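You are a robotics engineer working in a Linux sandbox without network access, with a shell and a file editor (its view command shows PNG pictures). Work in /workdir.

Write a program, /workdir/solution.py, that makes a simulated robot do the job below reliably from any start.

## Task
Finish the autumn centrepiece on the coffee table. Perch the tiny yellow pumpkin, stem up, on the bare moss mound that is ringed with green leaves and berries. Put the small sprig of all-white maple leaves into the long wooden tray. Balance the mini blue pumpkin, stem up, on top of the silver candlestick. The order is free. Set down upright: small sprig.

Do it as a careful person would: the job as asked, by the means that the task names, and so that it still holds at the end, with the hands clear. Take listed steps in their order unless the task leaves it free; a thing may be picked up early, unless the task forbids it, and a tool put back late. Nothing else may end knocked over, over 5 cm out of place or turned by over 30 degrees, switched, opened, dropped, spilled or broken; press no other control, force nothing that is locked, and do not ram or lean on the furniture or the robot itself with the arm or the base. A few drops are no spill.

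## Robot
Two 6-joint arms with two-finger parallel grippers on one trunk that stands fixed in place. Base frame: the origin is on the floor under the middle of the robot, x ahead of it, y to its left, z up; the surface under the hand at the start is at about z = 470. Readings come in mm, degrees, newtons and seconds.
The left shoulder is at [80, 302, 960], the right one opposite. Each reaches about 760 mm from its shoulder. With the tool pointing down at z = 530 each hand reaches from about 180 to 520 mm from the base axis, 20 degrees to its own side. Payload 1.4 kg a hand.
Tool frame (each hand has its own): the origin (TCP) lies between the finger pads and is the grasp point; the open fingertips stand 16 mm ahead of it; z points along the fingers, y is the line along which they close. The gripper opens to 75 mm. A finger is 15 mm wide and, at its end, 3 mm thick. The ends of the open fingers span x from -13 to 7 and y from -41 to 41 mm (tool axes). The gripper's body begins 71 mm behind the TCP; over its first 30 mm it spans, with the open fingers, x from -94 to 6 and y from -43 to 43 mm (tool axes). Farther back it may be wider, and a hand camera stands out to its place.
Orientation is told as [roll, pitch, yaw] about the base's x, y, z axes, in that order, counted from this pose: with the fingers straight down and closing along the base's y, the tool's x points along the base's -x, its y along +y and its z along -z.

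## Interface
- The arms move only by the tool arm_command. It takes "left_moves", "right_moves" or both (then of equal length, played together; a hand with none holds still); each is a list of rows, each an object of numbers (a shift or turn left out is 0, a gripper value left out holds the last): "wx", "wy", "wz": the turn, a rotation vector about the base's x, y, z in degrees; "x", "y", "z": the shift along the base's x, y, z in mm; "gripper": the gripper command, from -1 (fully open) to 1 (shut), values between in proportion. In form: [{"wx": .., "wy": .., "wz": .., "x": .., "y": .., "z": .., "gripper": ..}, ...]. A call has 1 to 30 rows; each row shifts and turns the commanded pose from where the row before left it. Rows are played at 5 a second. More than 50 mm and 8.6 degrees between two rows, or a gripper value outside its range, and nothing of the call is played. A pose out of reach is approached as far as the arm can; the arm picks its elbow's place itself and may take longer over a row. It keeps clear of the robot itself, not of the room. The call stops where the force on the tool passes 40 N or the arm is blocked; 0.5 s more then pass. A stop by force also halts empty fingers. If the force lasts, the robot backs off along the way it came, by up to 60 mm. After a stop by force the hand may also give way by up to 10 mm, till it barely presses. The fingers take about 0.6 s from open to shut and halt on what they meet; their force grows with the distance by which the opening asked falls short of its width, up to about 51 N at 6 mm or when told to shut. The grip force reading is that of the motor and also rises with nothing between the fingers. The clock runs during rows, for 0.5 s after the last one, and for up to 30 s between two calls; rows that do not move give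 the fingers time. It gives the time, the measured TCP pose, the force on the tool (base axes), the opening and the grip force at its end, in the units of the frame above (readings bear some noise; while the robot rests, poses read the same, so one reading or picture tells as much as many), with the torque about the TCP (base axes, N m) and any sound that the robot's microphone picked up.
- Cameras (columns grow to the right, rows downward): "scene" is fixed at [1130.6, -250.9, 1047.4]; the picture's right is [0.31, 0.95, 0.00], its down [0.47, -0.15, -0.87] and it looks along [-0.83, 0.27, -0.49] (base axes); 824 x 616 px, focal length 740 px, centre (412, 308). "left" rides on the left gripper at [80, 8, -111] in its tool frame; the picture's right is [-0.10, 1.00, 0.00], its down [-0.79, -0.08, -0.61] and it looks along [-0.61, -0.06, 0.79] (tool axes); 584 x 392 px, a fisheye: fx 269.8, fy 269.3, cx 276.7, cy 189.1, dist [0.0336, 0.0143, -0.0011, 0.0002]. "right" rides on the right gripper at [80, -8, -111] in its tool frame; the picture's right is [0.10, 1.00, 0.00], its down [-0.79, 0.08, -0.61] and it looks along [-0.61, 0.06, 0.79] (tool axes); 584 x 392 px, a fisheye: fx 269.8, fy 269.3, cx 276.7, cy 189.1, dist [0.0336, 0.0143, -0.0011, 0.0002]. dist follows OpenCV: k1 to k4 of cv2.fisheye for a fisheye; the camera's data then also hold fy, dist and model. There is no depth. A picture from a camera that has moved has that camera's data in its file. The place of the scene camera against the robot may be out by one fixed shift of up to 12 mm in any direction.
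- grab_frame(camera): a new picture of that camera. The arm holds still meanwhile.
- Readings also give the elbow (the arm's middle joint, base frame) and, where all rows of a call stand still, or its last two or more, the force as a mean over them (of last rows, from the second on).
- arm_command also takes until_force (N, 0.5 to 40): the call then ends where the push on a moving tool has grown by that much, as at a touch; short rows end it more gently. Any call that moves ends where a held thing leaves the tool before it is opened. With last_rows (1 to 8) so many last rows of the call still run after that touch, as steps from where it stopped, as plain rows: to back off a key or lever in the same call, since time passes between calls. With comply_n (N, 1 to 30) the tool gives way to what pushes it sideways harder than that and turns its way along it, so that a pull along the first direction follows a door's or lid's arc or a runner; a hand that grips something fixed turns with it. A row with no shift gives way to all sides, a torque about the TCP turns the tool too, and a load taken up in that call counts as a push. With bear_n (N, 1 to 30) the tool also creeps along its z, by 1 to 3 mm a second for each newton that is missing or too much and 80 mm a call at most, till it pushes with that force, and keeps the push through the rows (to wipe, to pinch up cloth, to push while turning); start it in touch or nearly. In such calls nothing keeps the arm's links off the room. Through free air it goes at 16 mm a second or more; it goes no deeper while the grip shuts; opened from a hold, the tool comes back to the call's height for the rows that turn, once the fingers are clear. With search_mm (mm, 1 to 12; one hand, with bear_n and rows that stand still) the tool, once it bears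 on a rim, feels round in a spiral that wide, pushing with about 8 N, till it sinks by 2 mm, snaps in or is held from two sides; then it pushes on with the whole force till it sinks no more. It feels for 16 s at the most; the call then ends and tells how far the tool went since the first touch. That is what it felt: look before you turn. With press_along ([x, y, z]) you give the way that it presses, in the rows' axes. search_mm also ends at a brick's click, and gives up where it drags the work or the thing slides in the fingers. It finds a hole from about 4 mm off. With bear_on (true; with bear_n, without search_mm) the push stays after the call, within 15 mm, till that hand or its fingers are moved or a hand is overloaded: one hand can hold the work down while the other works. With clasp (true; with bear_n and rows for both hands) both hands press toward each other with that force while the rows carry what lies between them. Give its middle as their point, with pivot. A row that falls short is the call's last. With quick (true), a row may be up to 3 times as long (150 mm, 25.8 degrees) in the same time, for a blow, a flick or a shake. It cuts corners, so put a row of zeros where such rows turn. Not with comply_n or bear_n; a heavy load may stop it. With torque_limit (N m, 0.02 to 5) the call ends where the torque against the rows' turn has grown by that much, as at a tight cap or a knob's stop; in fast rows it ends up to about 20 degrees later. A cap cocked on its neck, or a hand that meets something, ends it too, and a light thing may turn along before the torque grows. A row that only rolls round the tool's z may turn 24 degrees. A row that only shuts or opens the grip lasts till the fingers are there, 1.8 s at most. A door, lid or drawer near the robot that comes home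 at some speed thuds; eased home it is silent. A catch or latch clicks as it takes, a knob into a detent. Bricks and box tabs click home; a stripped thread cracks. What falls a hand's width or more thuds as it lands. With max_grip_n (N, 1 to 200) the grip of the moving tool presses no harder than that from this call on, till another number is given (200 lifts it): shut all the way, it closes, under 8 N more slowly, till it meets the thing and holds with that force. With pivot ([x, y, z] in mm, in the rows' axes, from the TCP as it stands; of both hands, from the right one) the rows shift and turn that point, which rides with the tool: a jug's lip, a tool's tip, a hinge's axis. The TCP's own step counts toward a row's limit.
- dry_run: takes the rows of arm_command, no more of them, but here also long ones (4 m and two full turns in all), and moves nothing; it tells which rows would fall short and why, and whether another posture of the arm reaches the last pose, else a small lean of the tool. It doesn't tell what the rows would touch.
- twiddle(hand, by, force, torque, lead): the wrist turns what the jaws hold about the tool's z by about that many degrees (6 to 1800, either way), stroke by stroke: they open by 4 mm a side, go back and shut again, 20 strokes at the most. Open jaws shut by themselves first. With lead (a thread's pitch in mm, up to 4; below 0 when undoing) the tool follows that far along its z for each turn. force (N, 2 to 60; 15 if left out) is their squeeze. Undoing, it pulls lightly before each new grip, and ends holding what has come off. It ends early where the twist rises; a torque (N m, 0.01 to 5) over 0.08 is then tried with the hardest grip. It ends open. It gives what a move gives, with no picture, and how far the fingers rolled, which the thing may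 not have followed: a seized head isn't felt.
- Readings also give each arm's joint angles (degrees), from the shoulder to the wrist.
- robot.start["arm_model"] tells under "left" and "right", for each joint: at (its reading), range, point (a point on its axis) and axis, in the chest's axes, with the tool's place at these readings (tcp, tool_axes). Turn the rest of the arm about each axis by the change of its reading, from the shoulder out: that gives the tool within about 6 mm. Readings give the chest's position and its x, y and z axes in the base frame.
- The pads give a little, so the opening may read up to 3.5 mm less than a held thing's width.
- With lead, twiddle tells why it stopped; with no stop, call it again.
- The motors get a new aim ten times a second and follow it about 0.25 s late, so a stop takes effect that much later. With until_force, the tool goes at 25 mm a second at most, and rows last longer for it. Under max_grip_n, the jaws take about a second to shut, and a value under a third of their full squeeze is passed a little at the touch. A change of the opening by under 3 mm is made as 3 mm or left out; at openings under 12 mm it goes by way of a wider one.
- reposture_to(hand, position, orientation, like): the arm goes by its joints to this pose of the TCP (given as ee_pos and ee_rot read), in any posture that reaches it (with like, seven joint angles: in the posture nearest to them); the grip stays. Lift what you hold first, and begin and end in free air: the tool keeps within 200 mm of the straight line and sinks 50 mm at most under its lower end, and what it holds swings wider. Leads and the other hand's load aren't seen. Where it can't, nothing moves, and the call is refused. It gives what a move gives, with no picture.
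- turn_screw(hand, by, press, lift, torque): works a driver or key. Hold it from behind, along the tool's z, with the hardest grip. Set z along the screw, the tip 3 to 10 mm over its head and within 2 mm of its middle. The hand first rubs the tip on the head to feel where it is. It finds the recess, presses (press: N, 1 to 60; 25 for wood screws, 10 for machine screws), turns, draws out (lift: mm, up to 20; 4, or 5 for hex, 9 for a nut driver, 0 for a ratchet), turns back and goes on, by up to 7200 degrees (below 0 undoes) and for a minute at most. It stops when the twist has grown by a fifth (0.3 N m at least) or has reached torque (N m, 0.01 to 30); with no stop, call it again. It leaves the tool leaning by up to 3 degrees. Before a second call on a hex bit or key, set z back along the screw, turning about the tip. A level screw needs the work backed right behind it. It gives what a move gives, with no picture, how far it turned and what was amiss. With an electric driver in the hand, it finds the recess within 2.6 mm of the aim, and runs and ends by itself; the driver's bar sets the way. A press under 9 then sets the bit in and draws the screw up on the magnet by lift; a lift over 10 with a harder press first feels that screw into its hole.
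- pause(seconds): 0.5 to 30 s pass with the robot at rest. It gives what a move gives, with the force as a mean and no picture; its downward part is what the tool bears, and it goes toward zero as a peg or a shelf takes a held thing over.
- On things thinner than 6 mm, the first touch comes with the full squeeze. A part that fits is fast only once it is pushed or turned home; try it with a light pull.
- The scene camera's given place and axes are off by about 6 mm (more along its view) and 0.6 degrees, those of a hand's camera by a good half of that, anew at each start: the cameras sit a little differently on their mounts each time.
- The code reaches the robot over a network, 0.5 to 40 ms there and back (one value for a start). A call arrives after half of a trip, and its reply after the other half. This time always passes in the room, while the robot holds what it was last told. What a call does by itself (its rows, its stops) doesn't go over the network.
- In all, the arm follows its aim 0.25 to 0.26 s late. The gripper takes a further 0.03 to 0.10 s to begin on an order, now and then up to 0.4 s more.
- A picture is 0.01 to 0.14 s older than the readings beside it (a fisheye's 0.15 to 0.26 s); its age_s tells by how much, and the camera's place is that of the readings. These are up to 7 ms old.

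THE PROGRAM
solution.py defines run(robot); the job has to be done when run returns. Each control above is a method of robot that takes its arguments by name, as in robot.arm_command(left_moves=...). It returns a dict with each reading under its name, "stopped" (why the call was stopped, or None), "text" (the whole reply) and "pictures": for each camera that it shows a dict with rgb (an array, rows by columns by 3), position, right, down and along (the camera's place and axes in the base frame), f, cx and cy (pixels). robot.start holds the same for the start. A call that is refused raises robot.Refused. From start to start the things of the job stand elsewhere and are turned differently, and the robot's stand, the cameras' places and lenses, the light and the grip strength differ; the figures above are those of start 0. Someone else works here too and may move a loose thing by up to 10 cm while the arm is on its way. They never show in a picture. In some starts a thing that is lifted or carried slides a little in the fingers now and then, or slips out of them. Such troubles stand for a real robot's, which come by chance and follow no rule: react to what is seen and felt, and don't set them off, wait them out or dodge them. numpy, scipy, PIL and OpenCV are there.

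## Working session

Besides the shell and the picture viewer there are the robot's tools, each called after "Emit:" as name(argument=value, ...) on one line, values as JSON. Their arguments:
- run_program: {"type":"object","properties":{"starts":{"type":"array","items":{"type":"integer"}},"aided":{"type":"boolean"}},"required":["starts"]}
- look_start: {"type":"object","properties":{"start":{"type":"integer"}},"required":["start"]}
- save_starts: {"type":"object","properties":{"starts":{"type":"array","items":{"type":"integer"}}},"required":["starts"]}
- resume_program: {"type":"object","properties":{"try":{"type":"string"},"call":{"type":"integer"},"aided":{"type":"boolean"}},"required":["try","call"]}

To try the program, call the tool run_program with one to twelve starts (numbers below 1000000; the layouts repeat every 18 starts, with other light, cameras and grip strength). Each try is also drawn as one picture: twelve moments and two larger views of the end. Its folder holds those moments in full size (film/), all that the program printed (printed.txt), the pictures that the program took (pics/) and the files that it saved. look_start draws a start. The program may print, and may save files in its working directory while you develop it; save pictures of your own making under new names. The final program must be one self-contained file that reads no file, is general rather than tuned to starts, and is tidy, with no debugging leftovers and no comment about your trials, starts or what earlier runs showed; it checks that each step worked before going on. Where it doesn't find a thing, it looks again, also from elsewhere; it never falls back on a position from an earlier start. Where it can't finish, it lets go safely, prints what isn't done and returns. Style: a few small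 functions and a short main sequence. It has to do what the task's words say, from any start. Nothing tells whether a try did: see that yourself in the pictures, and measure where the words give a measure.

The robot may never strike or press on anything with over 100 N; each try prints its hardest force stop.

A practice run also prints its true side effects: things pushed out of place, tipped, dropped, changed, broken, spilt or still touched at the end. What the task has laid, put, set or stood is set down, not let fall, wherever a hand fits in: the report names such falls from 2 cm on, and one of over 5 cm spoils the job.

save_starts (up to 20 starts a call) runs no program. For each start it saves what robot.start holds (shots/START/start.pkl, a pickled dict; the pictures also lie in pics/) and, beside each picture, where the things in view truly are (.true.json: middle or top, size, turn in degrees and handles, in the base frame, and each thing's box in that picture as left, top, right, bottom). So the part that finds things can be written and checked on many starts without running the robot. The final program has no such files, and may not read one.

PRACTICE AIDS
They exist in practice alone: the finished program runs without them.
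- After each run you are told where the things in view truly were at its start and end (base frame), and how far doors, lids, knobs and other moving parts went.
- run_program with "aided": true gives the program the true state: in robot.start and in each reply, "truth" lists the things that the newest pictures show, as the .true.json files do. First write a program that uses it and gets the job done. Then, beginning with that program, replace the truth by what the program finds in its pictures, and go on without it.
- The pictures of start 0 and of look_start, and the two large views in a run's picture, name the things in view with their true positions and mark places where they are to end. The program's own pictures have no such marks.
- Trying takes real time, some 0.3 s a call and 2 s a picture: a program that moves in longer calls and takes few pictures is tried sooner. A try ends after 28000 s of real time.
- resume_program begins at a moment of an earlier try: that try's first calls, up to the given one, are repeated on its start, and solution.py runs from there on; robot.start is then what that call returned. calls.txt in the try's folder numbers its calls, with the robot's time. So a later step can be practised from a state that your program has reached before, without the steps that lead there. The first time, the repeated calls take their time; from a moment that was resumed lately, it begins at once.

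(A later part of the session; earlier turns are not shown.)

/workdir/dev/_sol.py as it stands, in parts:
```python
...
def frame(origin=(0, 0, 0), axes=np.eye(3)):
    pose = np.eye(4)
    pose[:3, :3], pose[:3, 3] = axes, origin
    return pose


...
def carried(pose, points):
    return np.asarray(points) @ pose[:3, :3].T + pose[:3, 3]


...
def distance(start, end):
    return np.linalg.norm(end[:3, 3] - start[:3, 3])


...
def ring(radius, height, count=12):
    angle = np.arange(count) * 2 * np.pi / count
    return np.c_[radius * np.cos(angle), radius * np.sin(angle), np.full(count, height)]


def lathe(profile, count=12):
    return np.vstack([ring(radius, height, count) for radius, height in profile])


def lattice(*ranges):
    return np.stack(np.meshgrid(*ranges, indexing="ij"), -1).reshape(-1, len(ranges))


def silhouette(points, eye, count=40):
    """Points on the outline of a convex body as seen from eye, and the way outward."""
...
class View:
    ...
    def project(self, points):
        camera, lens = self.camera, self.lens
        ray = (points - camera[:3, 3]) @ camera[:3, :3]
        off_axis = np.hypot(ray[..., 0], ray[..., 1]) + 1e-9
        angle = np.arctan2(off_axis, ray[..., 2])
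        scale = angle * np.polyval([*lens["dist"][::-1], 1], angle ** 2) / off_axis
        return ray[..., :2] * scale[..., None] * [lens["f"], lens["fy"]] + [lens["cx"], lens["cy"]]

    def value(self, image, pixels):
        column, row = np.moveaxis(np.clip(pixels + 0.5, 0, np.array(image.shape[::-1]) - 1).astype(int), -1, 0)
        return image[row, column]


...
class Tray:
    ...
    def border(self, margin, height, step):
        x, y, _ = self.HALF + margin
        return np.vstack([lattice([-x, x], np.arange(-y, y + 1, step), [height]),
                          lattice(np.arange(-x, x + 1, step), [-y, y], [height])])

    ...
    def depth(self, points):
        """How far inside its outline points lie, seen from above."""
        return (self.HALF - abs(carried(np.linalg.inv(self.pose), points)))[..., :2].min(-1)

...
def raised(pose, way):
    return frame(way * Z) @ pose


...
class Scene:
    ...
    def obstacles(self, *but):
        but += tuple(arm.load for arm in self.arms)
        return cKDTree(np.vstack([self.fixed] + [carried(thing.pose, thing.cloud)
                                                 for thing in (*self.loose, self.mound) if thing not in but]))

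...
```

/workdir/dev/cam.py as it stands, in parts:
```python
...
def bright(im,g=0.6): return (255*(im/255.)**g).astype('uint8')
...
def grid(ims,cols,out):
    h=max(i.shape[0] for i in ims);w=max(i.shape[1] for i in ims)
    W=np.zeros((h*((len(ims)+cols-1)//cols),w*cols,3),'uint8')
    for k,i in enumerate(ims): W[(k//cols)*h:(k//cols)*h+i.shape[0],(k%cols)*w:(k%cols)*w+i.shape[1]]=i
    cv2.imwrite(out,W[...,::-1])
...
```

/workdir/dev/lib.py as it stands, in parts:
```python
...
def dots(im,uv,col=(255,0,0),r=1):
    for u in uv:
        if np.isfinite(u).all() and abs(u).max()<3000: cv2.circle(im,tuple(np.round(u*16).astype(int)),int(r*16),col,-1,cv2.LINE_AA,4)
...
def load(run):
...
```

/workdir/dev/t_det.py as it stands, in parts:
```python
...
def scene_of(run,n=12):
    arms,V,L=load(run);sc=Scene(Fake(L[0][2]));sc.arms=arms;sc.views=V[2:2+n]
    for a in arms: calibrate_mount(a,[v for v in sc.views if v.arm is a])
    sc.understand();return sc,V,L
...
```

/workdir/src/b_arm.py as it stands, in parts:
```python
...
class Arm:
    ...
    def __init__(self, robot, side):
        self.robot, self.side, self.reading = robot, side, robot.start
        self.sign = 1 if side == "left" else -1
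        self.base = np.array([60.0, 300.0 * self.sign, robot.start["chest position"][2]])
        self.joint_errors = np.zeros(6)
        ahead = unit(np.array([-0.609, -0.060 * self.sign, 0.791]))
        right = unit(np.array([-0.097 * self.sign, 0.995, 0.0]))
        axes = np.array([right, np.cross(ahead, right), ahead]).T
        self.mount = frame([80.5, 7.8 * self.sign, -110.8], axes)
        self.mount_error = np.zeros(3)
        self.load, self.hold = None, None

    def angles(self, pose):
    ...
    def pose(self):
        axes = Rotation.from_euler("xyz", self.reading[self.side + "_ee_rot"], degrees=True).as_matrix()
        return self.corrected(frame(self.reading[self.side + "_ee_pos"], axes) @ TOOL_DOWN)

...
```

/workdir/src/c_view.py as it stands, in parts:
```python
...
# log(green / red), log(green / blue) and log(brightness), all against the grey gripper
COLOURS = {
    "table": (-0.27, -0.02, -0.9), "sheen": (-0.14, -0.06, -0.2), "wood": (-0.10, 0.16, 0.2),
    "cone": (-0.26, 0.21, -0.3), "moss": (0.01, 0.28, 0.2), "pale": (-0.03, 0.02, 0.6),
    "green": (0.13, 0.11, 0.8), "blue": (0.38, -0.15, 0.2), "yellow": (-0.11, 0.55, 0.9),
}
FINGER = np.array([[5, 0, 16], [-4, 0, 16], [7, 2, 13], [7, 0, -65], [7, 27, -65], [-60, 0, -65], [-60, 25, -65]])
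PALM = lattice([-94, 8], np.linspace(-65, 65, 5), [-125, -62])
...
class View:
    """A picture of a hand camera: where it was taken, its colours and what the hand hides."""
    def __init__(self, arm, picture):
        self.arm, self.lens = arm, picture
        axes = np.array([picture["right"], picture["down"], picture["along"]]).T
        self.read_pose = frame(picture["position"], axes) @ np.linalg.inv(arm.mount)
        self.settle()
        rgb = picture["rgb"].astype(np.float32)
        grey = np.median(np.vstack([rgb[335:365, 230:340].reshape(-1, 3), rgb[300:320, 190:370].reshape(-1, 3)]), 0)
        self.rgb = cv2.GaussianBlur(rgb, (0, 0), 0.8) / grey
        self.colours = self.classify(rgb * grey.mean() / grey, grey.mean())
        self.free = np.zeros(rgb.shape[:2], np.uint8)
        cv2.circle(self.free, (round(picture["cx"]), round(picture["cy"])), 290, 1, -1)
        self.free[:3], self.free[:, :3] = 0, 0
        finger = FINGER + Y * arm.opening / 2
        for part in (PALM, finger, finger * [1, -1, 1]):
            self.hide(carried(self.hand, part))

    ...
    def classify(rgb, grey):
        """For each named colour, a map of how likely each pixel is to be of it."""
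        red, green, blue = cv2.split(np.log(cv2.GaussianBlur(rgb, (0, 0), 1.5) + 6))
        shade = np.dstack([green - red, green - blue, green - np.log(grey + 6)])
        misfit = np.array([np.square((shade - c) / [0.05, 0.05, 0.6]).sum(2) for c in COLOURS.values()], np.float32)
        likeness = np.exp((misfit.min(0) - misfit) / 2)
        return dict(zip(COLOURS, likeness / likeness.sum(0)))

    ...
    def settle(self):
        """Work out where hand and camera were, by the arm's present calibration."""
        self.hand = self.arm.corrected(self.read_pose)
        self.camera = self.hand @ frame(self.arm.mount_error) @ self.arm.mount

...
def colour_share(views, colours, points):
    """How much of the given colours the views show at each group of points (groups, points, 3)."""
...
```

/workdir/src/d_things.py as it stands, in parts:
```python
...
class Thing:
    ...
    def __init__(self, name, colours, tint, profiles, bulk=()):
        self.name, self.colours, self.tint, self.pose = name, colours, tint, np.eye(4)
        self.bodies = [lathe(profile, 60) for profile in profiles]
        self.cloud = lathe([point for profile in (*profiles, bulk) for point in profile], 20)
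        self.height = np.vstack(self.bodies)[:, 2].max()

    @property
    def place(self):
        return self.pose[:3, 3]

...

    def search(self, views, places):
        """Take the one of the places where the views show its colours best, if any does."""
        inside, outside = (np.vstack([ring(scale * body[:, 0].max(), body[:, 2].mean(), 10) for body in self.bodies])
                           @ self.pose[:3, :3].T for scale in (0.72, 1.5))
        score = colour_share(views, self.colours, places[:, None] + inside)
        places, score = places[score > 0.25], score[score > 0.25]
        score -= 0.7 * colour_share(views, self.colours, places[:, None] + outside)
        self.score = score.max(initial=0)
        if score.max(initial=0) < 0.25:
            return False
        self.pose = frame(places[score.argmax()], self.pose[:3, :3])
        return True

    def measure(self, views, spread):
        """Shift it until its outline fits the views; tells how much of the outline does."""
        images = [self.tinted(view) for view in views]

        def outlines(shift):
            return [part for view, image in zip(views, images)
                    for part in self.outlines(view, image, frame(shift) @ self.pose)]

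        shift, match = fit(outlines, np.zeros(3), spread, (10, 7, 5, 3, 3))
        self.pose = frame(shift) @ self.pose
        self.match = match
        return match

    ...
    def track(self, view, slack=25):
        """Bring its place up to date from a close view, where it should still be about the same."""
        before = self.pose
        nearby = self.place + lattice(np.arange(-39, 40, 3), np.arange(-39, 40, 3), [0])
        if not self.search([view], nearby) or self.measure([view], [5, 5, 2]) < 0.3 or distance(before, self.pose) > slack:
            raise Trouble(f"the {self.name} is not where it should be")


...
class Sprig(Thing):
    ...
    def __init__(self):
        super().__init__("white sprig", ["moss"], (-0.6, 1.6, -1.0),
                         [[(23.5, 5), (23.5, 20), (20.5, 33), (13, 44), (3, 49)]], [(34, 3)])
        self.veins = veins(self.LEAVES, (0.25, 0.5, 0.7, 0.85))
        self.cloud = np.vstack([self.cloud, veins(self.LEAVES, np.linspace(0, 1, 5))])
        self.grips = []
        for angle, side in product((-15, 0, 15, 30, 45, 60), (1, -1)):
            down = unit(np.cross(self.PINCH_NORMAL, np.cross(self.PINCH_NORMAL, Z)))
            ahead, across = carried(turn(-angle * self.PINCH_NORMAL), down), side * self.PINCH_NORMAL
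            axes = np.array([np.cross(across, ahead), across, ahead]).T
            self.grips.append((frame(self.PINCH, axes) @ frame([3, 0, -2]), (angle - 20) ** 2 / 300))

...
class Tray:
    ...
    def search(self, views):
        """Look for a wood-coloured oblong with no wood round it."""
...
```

View /workdir/pics/m.png

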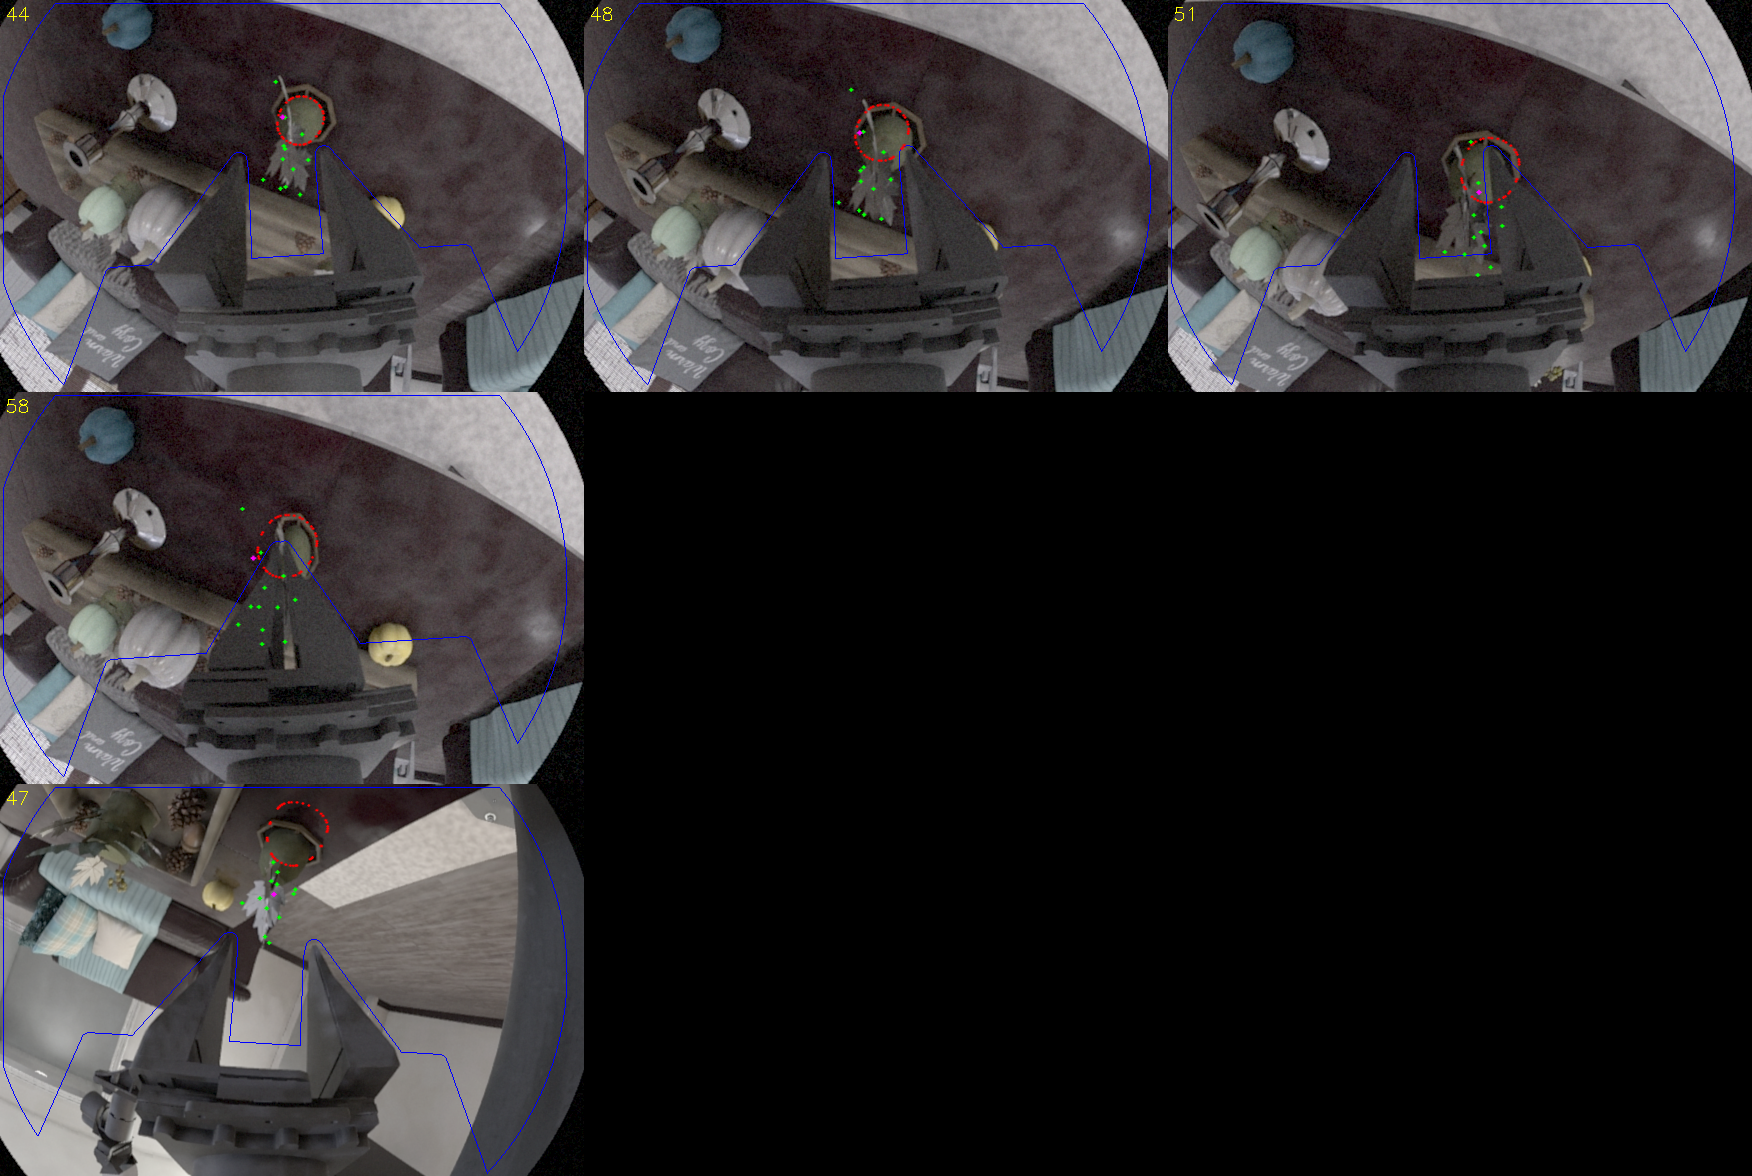

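```bash
cd /workdir/dev && cat > t_sp.py <<'E'
from lib import *
ims=[]
for run,ks in (('009_start3',(0,1,2,3)),('009_start0',(0,))):
    arms,V,L=load(run);V=V[14:]
    for k in ks:
        v=V[k];x0,y0=(200,50) if run[-1]=='3' else (200,0);cr=lambda im:cv2.resize(im[y0:y0+170,x0:x0+170],None,fx=2,fy=2,interpolation=cv2.INTER_CUBIC)
        g=lambda a:np.dstack([np.clip(a*255,0,255).astype('uint8')]*3)
        t=v.rgb@np.float32((-0.6,1.6,-1.0));t2=v.rgb@np.float32((-0.2,1.6,-1.2))
        ims.append([cr(bright(v.lens['rgb'],.5)),cr(g(t*1.2+.3)),cr(np.clip(np.dstack([v.colours['wood']+v.colours['cone'],v.colours['moss'],v.colours['pale']])*255,0,255).astype('uint8'))])
grid([r[i] for i in range(3) for r in ims],5,'/workdir/pics/m.png')
E
python t_sp.py
```

```text
(no output)
```

View /workdir/pics/m.png

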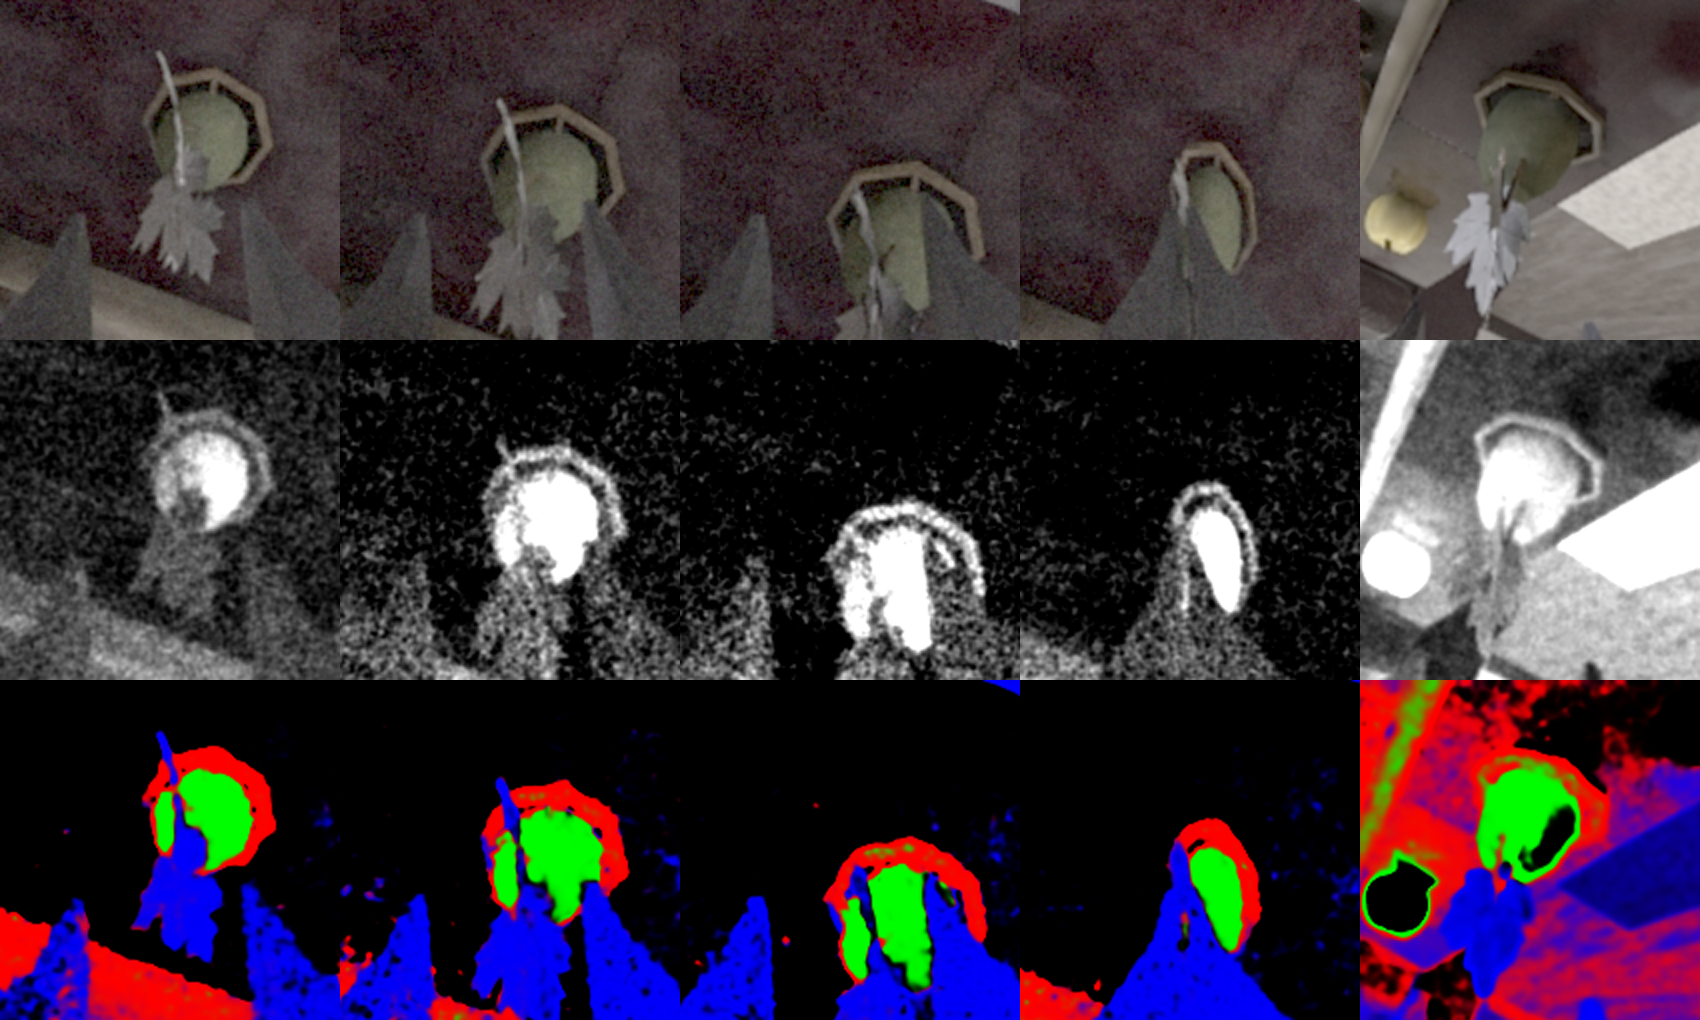

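```bash
cd /workdir/dev && cat > t_grey.py <<'E'
from lib import *
for run in ('009_start0','009_start3','008_start9','008_start14'):
    L=pickle.load(open(f'/workdir/runs/{run}/log.pkl','rb'));print(run)
    for c in('left','right'):
        o=[]
        for n,kw,r in L:
            if c in r.get('pictures',{}) :
                rgb=r['pictures'][c]['rgb'].astype(float);g=np.vstack([rgb[335:365, 230:340].reshape(-1, 3), rgb[300:320, 190:370].reshape(-1, 3)]);m=np.median(g,0);a=g.mean(0)
                o.append('%2.0f(%+.0f %+.0f|%+.0f %+.0f)%d'%(m.mean(),100*np.log(m[1]/m[0]),100*np.log(m[1]/m[2]),100*np.log(a[1]/a[0]),100*np.log(a[1]/a[2]),rgb[40:350,100:480].mean()))
        print(' ',*o)
E
python t_grey.py
```

```text
009_start0
  52(+2 +0|-1 +0)49 53(-2 -6|-1 -1)52 48(+0 +0|-1 -2)42 38(-4 +1|-2 +0)48 36(+0 +0|+3 -1)54 31(-3 +3|+1 +1)47 32(+3 +3|+1 -1)39
  42(-2 +2|-4 +3)37 49(-6 +2|-5 +1)35 47(-4 +0|-5 +1)40 26(-7 +8|-6 +3)51 23(-9 +0|-4 +2)49 34(+0 +3|-0 +4)41 25(-12 +4|+0 +4)40 17(-6 -6|-5 -4)60
009_start3
  44(+0 -2|-1 -3)46 40(-3 -3|-2 -3)41 39(-3 -5|-2 -3)37 27(+0 -4|-2 -3)33 27(-4 -4|-2 -4)58 21(-10 +0|-0 -2)47 31(+0 -3|+0 -3)42 25(-4 +0|-3 -2)29 13(-7 +0|-4 -3)24 11(-9 +0|-5 -3)23 14(-7 +0|-5 -3)30
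  47(+2 +0|-1 -3)37 50(+2 -2|-3 -4)31 44(+0 +0|-2 -2)30 25(-4 +0|-3 -4)45 27(+0 -4|+3 -4)51 31(+3 -3|+3 -2)32 27(-7 +0|+5 -3)33
008_start9
  45(+2 +2|-0 +1)47 47(+0 +4|-0 +0)66 43(+0 +2|-0 +3)51 31(-3 +3|-2 +1)44 32(+0 +0|+0 +0)59 38(+0 +0|+0 +1)45 25(-4 +0|+1 +0)43
  45(+0 +4|-1 +2)46 47(+0 +0|+0 -0)55 45(+0 +6|-2 +4)55 27(-4 +4|-2 +1)56 27(-4 +0|-2 -1)58 29(-7 +7|-4 +3)48 38(+0 +0|+2 +0)47
008_start14
  45(-4 +9|-5 +9)36 48(-4 +11|-5 +10)50 40(-5 +8|-5 +9)28 37(-3 +11|-5 +10)34 24(-8 +9|-6 +11)43 38(-5 +11|-4 +10)30 22(-13 +15|-7 +11)34
  38(-3 +5|-4 +2)32 43(-2 +0|-3 -0)36 42(-2 +5|-3 +6)35 30(-3 +3|-4 +1)38 36(+0 +3|-2 +1)44 25(-8 +8|-5 +3)40 40(+0 +3|+1 +3)44
```

```bash
cd /workdir/dev && cat > t_col.py <<'E'
from t_det import *
R={}
for run in sys.argv[2:]:
    sc,V,L=scene_of(run);st=L[0][2]
    for v in sc.views:
        s=st['pictures'][v.arm.side]['rgb'].astype('float32');g=np.vstack([s[335:365,230:340].reshape(-1,3),s[300:320,190:370].reshape(-1,3)]).mean(0)
        rgb=v.lens['rgb'].astype('float32')*g.mean()/g
        r,gr,b=cv2.split(np.log(cv2.GaussianBlur(rgb,(0,0),1.5)+6));sh=np.dstack([gr-r,gr-b,gr-np.log(g.mean()+6)])
        tab=lattice(np.arange(260,700,20),np.arange(-350,350,20),[470]);tab=tab[(sc.tray.depth(tab)<-70)&(cKDTree(sc.obstacles().data[:,:2]).query(tab[:,:2])[0]>70)]
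        P=dict(blue=sc.blue.place+ring(17,22,30),yellow=sc.yellow.place+ring(14,18,30),dome=sc.sprig.place+ring(15,22,30),disc=sc.mound.place+ring(15,59,30),leaf=carried(sc.sprig.pose,sc.sprig.veins),
           table=tab,wood=carried(sc.tray.pose,lattice(np.arange(-20,40,10),np.arange(120,170,10),[8])),wall=carried(sc.tray.pose,sc.tray.border(0,25,30)),
           pearl=carried(sc.tray.pose,[-12,-10,70]+ring(30,0,30)),mint=carried(sc.tray.pose,[-2,-133,90]+ring(18,0,30)),cone=carried(sc.tray.pose,np.array([[-69,200,30],[-70,313,30],[75,317,30],[-66,70,30],[-69,-85,30]])),cand=sc.candlestick.place+ring(33,4,30))
        for k,p in P.items():
            px=v.project(p);f=v.value(v.free,px)>0
            R.setdefault(k,{}).setdefault(run,[]).append(v.value(sh[...,0],px)[f][:,None]*[1,0,0]+v.value(sh[...,1],px)[f][:,None]*[0,1,0]+v.value(sh[...,2],px)[f][:,None]*[0,0,1])
pickle.dump(R,open(sys.argv[1],'wb'))
E
(python t_col.py /tmp/c1.pkl 008_start{0,2,3,5,8} 009_start0 & python t_col.py /tmp/c2.pkl 008_start{9,11,14,15,16} 009_start3; wait); python - <<'E'
import pickle,numpy as np
np.set_printoptions(precision=2,suppress=True,linewidth=200)
A,B=[pickle.load(open(f'/tmp/c{i}.pkl','rb')) for i in(1,2)]
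import cv2
im=np.full((900,900,3),255,'uint8');cols=[(255,0,0),(0,200,200),(0,120,0),(0,220,0),(150,150,150),(0,0,160),(60,130,200),(60,130,200),(200,100,200),(200,220,100),(0,0,0),(255,0,255)]
for k,c in zip(A,cols):
    D={**A[k],**B[k]};M=np.array([np.median(np.vstack(v),0) for v in D.values()]);al=np.vstack([np.vstack(v) for v in D.values()])
    print(k,'med',np.median(al,0),'between',M.std(0),'q10',np.percentile(al,10,0),'q90',np.percentile(al,90,0))
    for p in al[np.random.permutation(len(al))[:1200]]: cv2.circle(im,(int(400+p[0]*750),int(680-p[1]*750)),1,c,-1)
    m=np.median(al,0);cv2.putText(im,k,(int(400+m[0]*750),int(680-m[1]*750)),0,.6,(0,0,0),2)
cv2.imwrite('/workdir/pics/m.png',im)
E
```

```text
blue med [ 0.42 -0.17  0.21] between [0.02 0.02 0.13] q10 [ 0.27 -0.22 -0.12] q90 [ 0.48 -0.1   0.58]
yellow med [-0.1   0.53  0.84] between [0.02 0.09 0.2 ] q10 [-0.13  0.44  0.35] q90 [-0.07  0.61  1.23]
dome med [ 0.    0.29 -0.15] between [0.02 0.04 0.12] q10 [-0.04  0.09 -0.53] q90 [0.05 0.39 0.31]
disc med [0.02 0.29 0.51] between [0.01 0.02 0.08] q10 [0.   0.24 0.31] q90 [0.05 0.31 0.68]
leaf med [-0.03  0.03  0.32] between [0.02 0.05 0.22] q10 [-0.1  -0.07 -0.39] q90 [0.03 0.08 0.82]
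table med [-0.21 -0.03 -0.56] between [0.07 0.04 0.45] q10 [-0.41 -0.12 -1.23] q90 [-0.06  0.02  0.18]
wood med [-0.07  0.13  0.52] between [0.02 0.02 0.13] q10 [-0.1   0.03  0.22] q90 [-0.01  0.17  0.86]
wall med [-0.1   0.16  0.06] between [0.01 0.01 0.1 ] q10 [-0.15  0.07 -0.53] q90 [-0.01  0.22  0.78]
pearl med [-0.01  0.01  1.17] between [0.01 0.01 0.14] q10 [-0.03 -0.03  0.79] q90 [0.02 0.05 1.43]
mint med [0.12 0.14 1.15] between [0.01 0.02 0.1 ] q10 [0.09 0.11 0.88] q90 [0.15 0.18 1.33]
cone med [-0.25  0.2  -0.35] between [0.02 0.01 0.24] q10 [-0.29  0.12 -1.02] q90 [-0.08  0.25  0.11]
cand med [-0.03  0.03  0.56] between [0.01 0.02 0.12] q10 [-0.09 -0.02 -0.36] q90 [0.02 0.08 1.08]
```

View /workdir/pics/m.png

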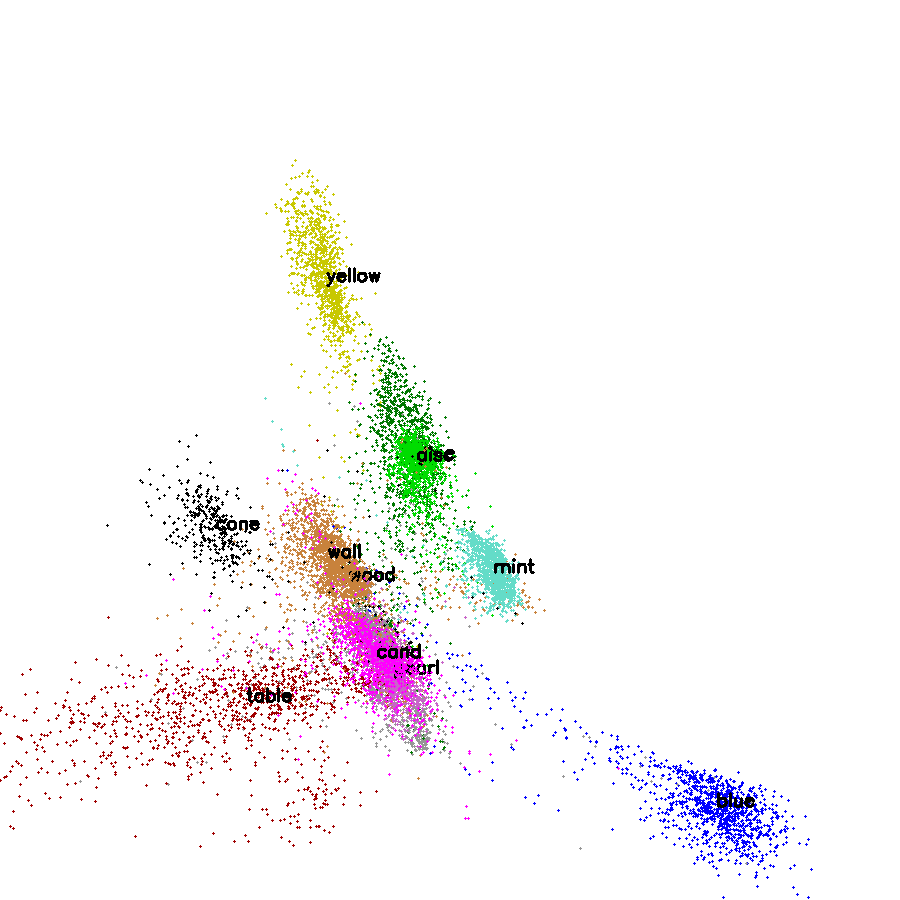

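```bash
cd /workdir && python - <<'E'
p='src/c_view.py';s=open(p).read()
a=s.index('COLOURS = {');b=s.index('FINGER =')
s=s[:a]+'''COLOURS = {
    "table": (-0.29, -0.03, -0.9), "sheen": (-0.16, -0.03, -0.2), "wood": (-0.10, 0.16, 0.3),
    "cone": (-0.26, 0.21, -0.35), "moss": (0.01, 0.30, 0.1), "pale": (-0.02, 0.02, 0.6),
    "green": (0.12, 0.14, 1.0), "blue": (0.42, -0.17, 0.2), "yellow": (-0.10, 0.54, 0.85),
}
'''+s[b:]
s=s.replace('''        grey = np.median(np.vstack([rgb[335:365, 230:340].reshape(-1, 3), rgb[300:320, 190:370].reshape(-1, 3)]), 0)
        self.rgb = cv2.GaussianBlur(rgb, (0, 0), 0.8) / grey
        self.colours = self.classify(rgb * grey.mean() / grey, grey.mean())
''','''        self.rgb = cv2.GaussianBlur(rgb, (0, 0), 0.8) / arm.grey
        self.colours = self.classify(rgb * arm.grey.mean() / arm.grey, arm.grey.mean())
''')
open(p,'w').write(s)
p='src/b_arm.py';s=open(p).read()
s=s.replace('''        self.load, self.hold = None, None
''','''        rgb = robot.start["pictures"][side]["rgb"].astype(np.float32)
        self.grey = (rgb[335:365, 230:340].mean((0, 1)) + rgb[300:320, 190:370].mean((0, 1))) / 2
        self.load, self.hold = None, None
''')
open(p,'w').write(s)
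p='src/d_things.py';s=open(p).read()
s=s.replace('''        self.height = np.vstack(self.bodies)[:, 2].max()
''','''        self.height = np.vstack(self.bodies)[:, 2].max()
        self.inside, self.outside = (np.vstack([(body.mean(0) + scale * (body - body.mean(0)))[::2 * len(body) // 60 + 1]
                                                for body in self.bodies]) for scale in (0.8, 1.5))
''')
a=s.index('    def search(self, views, places):');b=s.index('    def measure(')
s=s[:a]+'''    def search(self, views, places, doubts=0):
        """Take the one of the places where the views show its colours best, if any does."""
        inside, outside = (points @ self.pose[:3, :3].T for points in (self.inside, self.outside))
        score = colour_share(views, self.colours, places[:, None] + inside) - doubts
        places, score = places[score > 0.2], score[score > 0.2]
        score -= 0.7 * colour_share(views, self.colours, places[:, None] + outside)
        self.score = score.max(initial=0)
        if score.max(initial=0) < 0.2:
            return False
        self.pose = frame(places[score.argmax()], self.pose[:3, :3])
        return True

'''+s[b:]
s=s.replace('''        nearby = self.place + lattice(np.arange(-39, 40, 3), np.arange(-39, 40, 3), [0])
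        if not self.search([view], nearby) or self.measure([view], [5, 5, 2]) < 0.3 or distance(before, self.pose) > slack:
''','''        shifts = lattice(np.arange(-40, 41, 2), np.arange(-40, 41, 2), [0])
        found = self.search([view], self.place + shifts, np.linalg.norm(shifts, axis=1) / 100)
        if not found or self.measure([view], [4, 4, 2]) < 0.3 or distance(before, self.pose) > slack:
''')
s=s.replace('''(13, 44), (3, 49)]], [(34, 3)])
''','''(13, 44), (3, 49)]], [(35, 3)])
        self.bodies.append(lathe([(34, 1), (34, 4)], 60))
''')
open(p,'w').write(s)
E
cd dev; cat > t_trk.py <<'E'
from t_det import *
# replay the close views: start from the true place (plus survey offset), report drift
for run in sys.argv[1:]:
    sc,V,L=scene_of(run);P=pickle.load(open(f'/workdir/runs/{run}/poses.pkl','rb'));ims=[];th=sc.sprig;print(run,th.place)
    for v in V[14:]:
        v=View(v.arm,v.lens) if 0 else v;v.settle();b=th.place.copy()
        if v.width<5: th.pose=raised(th.pose,24);b=th.place.copy()
        try: th.track(v)
        except Trouble as e: print(e)
        print(th.place,th.place-b,th.score,th.match);im=bright(v.lens['rgb'],.5)
        for bd in th.bodies: dots(im,v.project(silhouette(carried(th.pose,bd),v.camera[:3,3])[0]),(255,0,0),.5)
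        dots(im,v.project(carried(th.pose,th.LEAVES.reshape(-1,3))),(0,255,0),1);dots(im,v.project(carried(th.pose,[th.PINCH])),(255,0,255),1.5)
        ims.append(cv2.resize(im[:220,190:390],None,fx=2,fy=2))
    pickle.dump(ims,open('/tmp/ims'+run,'wb'))
grid(sum([pickle.load(open('/tmp/ims'+r,'rb')) for r in sys.argv[1:]],[]),5,'/workdir/pics/m.png')
E
(python t_det.py 008_start{0,2,3,5,8} 009_start0 >/tmp/o1 & python t_det.py 008_start{9,11,14,15,16} 009_start3 > /tmp/o2; wait); cat /tmp/o1 /tmp/o2; python t_trk.py 009_start3 009_start0
```

```text
0 [-18.9  12.3  -1.1] 0.69 b 0.65 0.70 [ 1.4 -5.1 -1.1] y 0.62 0.68 [-6.4 -3.5 -1.1] c 0.54 0.54 [ 4.9 -3.8 -1.1] m 0.79 0.65 [-2.9  1.6  0.4] s 0.41 0.63 [-3.5 -4.8  1. ]  yaw -2 0.87 6270 10
2 [-9.  -6.1 -0.5] 0.8 b 0.63 0.88 [ 1.5  3.3 -0.5] y 0.68 0.93 [ 4.3 -0.3 -0.5] c 0.71 0.67 [ 1.9  4.3 -0.5] m 0.83 0.80 [1.7 2.3 3. ] s 0.57 0.74 [3.  4.2 0.9]  yaw -1 0.65 7613 10
3 [-5.1 -9.6 -0.4] 0.81 b 0.65 0.85 [-1.4  6.7 -0.4] y 0.71 0.90 [ 2.7  2.9 -0.4] c 0.69 0.74 [ 0.1  4.  -0.4] m 0.72 0.69 [4.8 1.5 2.1] s 0.65 0.73 [ 2.5  4.9 -0.7]  yaw -4 0.72 6704 10
5 [-7.   8.6 -0.8] 0.77 b 0.68 0.85 [ 0.4 -4.8 -0.8] y 0.67 0.90 [-2.5 -4.3 -0.8] c 0.66 0.71 [ 4.7 -5.4 -0.8] m 0.83 0.73 [-4.6  1.3  0.5] s 0.64 0.74 [-2.5 -5.9  1.8]  yaw 2 0.75 8567 10
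8 [ 1.3  3.6 -0.5] 0.74 b 0.61 0.78 [-0.7 -1.1 -0.5] y 0.68 0.86 [-3.3 -2.6 -0.5] c 0.58 0.61 [-0.4 -2.7 -0.5] m 0.85 0.80 [-2.6  0.8  3.4] s 0.56 0.65 [-1.9 -1.3  1. ]  yaw -2 0.46 7112 10
0 [-18.3   8.4  -1.6] 0.69 b 0.67 0.77 [ 1.1 -2.7 -1.6] y 0.67 0.78 [ 0.9 -0.6 -1.6] c 0.59 0.63 [ 2.8 -0.7 -1.6] m 0.81 0.70 [1.1 0.5 0.6] s 0.43 0.60 [-0.1 -2.7  0.1]  yaw -2 0.84 6845 10
9 [-1.1 -4.4 -0.3] 0.81 b 0.64 0.82 [ 2.9  2.4 -0.3] y 0.61 0.80 [ 1.7  2.5 -0.3] c 0.68 0.72 [ 0.8  1.2 -0.3] m 0.73 0.78 [-0.4  4.1 -1.3] s 0.56 0.74 [ 2.   2.3 -0.9]  yaw -2 0.74 9679 10
11 [-6.4 -4.7 -0.5] 0.74 b 0.66 0.79 [ 2.4  1.4 -0.5] y 0.33 0.67 [-1.   0.7 -0.5] c 0.70 0.57 [ 3.4  0.3 -0.5] m 0.73 0.68 [-0.3  4.1 -0.2] s 0.59 0.59 [-1.4  0.9  0.5]  yaw -2 0.78 6620 10
14 [-5.7  0.3 -0.1] 0.8 b 0.47 0.75 [ 0.2 -0.4 -0.1] y 0.67 0.85 [ 2.9  0.  -0.1] c 0.67 0.68 [ 1.  -1.  -0.1] m 0.82 0.73 [-0.7  0.6  0.2] s 0.46 0.72 [ 0.4  0.5 -0.1]  yaw 2 0.69 8010 10
15 [ -8.2 -14.4  -0.8] 0.79 b 0.56 0.82 [-2.1  6.4 -0.8] y 0.71 0.79 [ 5.6  8.7 -0.8] c 0.78 0.74 [-4.3  6.9 -0.8] m 0.91 0.77 [8.9 3.4 0. ] s 0.48 0.67 [ 6.8  6.  -1.6]  yaw -2 0.78 7407 10
16 [-10.5   2.3  -0.2] 0.77 b 0.67 0.83 [ 0.9 -1.1 -0.2] y 0.71 0.83 [-1.6 -1.4 -0.2] c 0.56 0.60 [ 2.3 -2.6 -0.2] m 0.69 0.62 [-0.8  3.3 -1. ] s 0.40 0.74 [-1.8 -1.2 -1.4]  yaw -2 0.88 6563 10
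3 [ -6.2 -11.5  -0.8] 0.85 b 0.66 0.88 [-1.5  7.9 -0.8] y 0.60 0.86 [ 3.8  3.2 -0.8] c 0.72 0.67 [-0.1  5.1 -0.8] m 0.72 0.73 [4.  1.9 2.1] s 0.67 0.75 [ 2.5  5.8 -1.1]  yaw -2 0.72 6714 10
009_start3 [343.4 251.6 468.9]
[335.1 261.  467.6] [-8.3  9.4 -1.3] 0.42331282294016337 0.5125
[334.3 258.8 465.7] [-0.8 -2.2 -1.8] 0.48921392300706673 0.5142857142857142
[342.2 250.2 469. ] [ 8.  -8.6  3.2] 0.517340431371134 0.65625
[341.6 239.1 492.3] [ -0.6 -11.2  -0.7] 0.639925033961522 0.5423728813559322
009_start0 [274.  199.7 470.1]
[275.4 202.  470.1] [1.4 2.3 0. ] 0.4989140718669575 0.9125
```

View /workdir/pics/m.png

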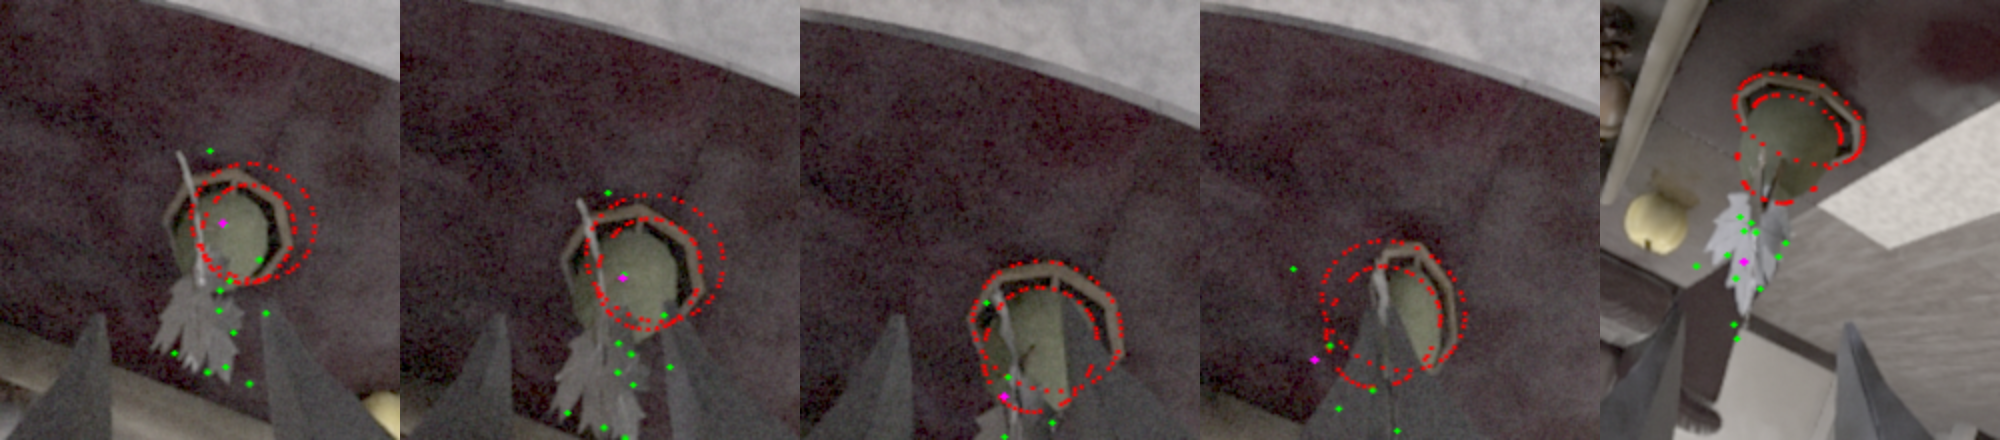

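```bash
cd /workdir/dev && ls ../runs/009_start3/film ../runs/009_start3/pics | head -50; python - <<'E'
from lib import *
L=pickle.load(open('/workdir/runs/009_start3/log.pkl','rb'))
ims=[cv2.resize(bright(L[k][2]['pictures']['left']['rgb'],.4)[90:250,210:370],None,fx=4,fy=4,interpolation=cv2.INTER_CUBIC) for k in(51,58)]
for k in range(49,59):
    r=L[k][2];print(k,L[k][0],r.get('left_ee_pos'),r.get('left_ee_rot'),r.get('left_width'),[t for t in r.get('truth',[]) if 'pick' in t['name']])
import glob
f=sorted(glob.glob('/workdir/runs/009_start3/film/*'))[-1];print(f)
ims.append(cv2.resize(bright(cv2.imread(f)[...,::-1],.6),(640,480)))
grid(ims,3,'/workdir/pics/m.png')
E
```

```text
../runs/009_start3/film:
00_0s.png
01_9s.png
02_15s.png
03_27s.png
04_36s.png
05_43s.png
06_50s.png
07_59s.png
08_70s.png
09_81s.png
10_88s.png
11_88s.png

../runs/009_start3/pics:
000_left.json
000_left.png
000_right.json
000_right.png
000_scene.json
000_scene.png
006_right.json
006_right.png
010_right.json
010_right.png
013_right.json
013_right.png
017_right.json
017_right.png
021_right.json
021_right.png
024_right.json
024_right.png
030_left.json
030_left.png
034_left.json
034_left.png
037_left.json
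037_left.png
041_left.json
041_left.png
044_left.json
044_left.png
048_left.json
048_left.png
053_left.json
053_left.png
058_left.json
058_left.png
061_left.json
49 arm_command [290.4, 242.0, 568.3] [-16.6, 1.5, 17.6] 44.0 [{'name': 'white leaf pick', 'centre': [341.0, 257.0, 530.0], 'size': [127.0, 78.0, 123.0], 'yaw': 8.0, 'tilt': 0, 'foot_top_z': [469.0, 592.0]}]
50 arm_command [292.4, 242.6, 564.0] [-16.6, 1.0, 17.6] 44.0 [{'name': 'white leaf pick', 'centre': [341.0, 257.0, 530.0], 'size': [127.0, 78.0, 123.0], 'yaw': 8.0, 'tilt': 0, 'foot_top_z': [469.0, 592.0]}]
51 grab_frame None None None [{'name': 'white leaf pick', 'centre': [341.0, 257.0, 530.0], 'size': [127.0, 78.0, 123.0], 'yaw': 8.0, 'tilt': 0, 'foot_top_z': [469.0, 592.0]}]
52 arm_command [291.9, 257.1, 563.8] [-16.5, 0.6, 17.7] 44.0 [{'name': 'white leaf pick', 'centre': [341.0, 257.0, 530.0], 'size': [127.0, 78.0, 123.0], 'yaw': 8.0, 'tilt': 0, 'foot_top_z': [469.0, 592.0]}]
53 arm_command [286.6, 257.7, 564.7] [-16.4, 1.2, 17.8] 44.0 [{'name': 'white leaf pick', 'centre': [341.0, 257.0, 530.0], 'size': [127.0, 78.0, 123.0], 'yaw': 8.0, 'tilt': 0, 'foot_top_z': [469.0, 592.0]}]
54 arm_command [288.3, 258.4, 567.0] [-16.7, 1.4, 17.8] 44.0 [{'name': 'white leaf pick', 'centre': [341.0, 257.0, 530.0], 'size': [127.0, 78.0, 123.0], 'yaw': 8.0, 'tilt': 0, 'foot_top_z': [469.0, 592.0]}]
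55 arm_command [289.4, 257.9, 566.9] [-16.8, 1.1, 17.6] 44.0 [{'name': 'white leaf pick', 'centre': [341.0, 257.0, 530.0], 'size': [127.0, 78.0, 123.0], 'yaw': 8.0, 'tilt': 0, 'foot_top_z': [469.0, 592.0]}]
56 arm_command [291.3, 256.6, 567.9] [-17.3, 1.1, 17.5] 2.0 [{'name': 'white leaf pick', 'centre': [338.0, 260.0, 531.0], 'size': [127.0, 78.0, 123.0], 'yaw': 2.0, 'tilt': 1, 'foot_top_z': [469.0, 593.0]}]
57 arm_command [290.7, 258.7, 591.2] [-17.1, 1.0, 17.6] 1.6 [{'name': 'white leaf pick', 'centre': [336.0, 262.0, 553.0], 'size': [127.0, 78.0, 123.0], 'yaw': 4.0, 'tilt': 3, 'foot_top_z': [487.0, 618.0]}]
58 grab_frame None None None [{'name': 'white leaf pick', 'centre': [336.0, 262.0, 553.0], 'size': [127.0, 78.0, 123.0], 'yaw': 4.0, 'tilt': 3, 'foot_top_z': [487.0, 618.0]}]
/workdir/runs/009_start3/film/11_88s.png
```

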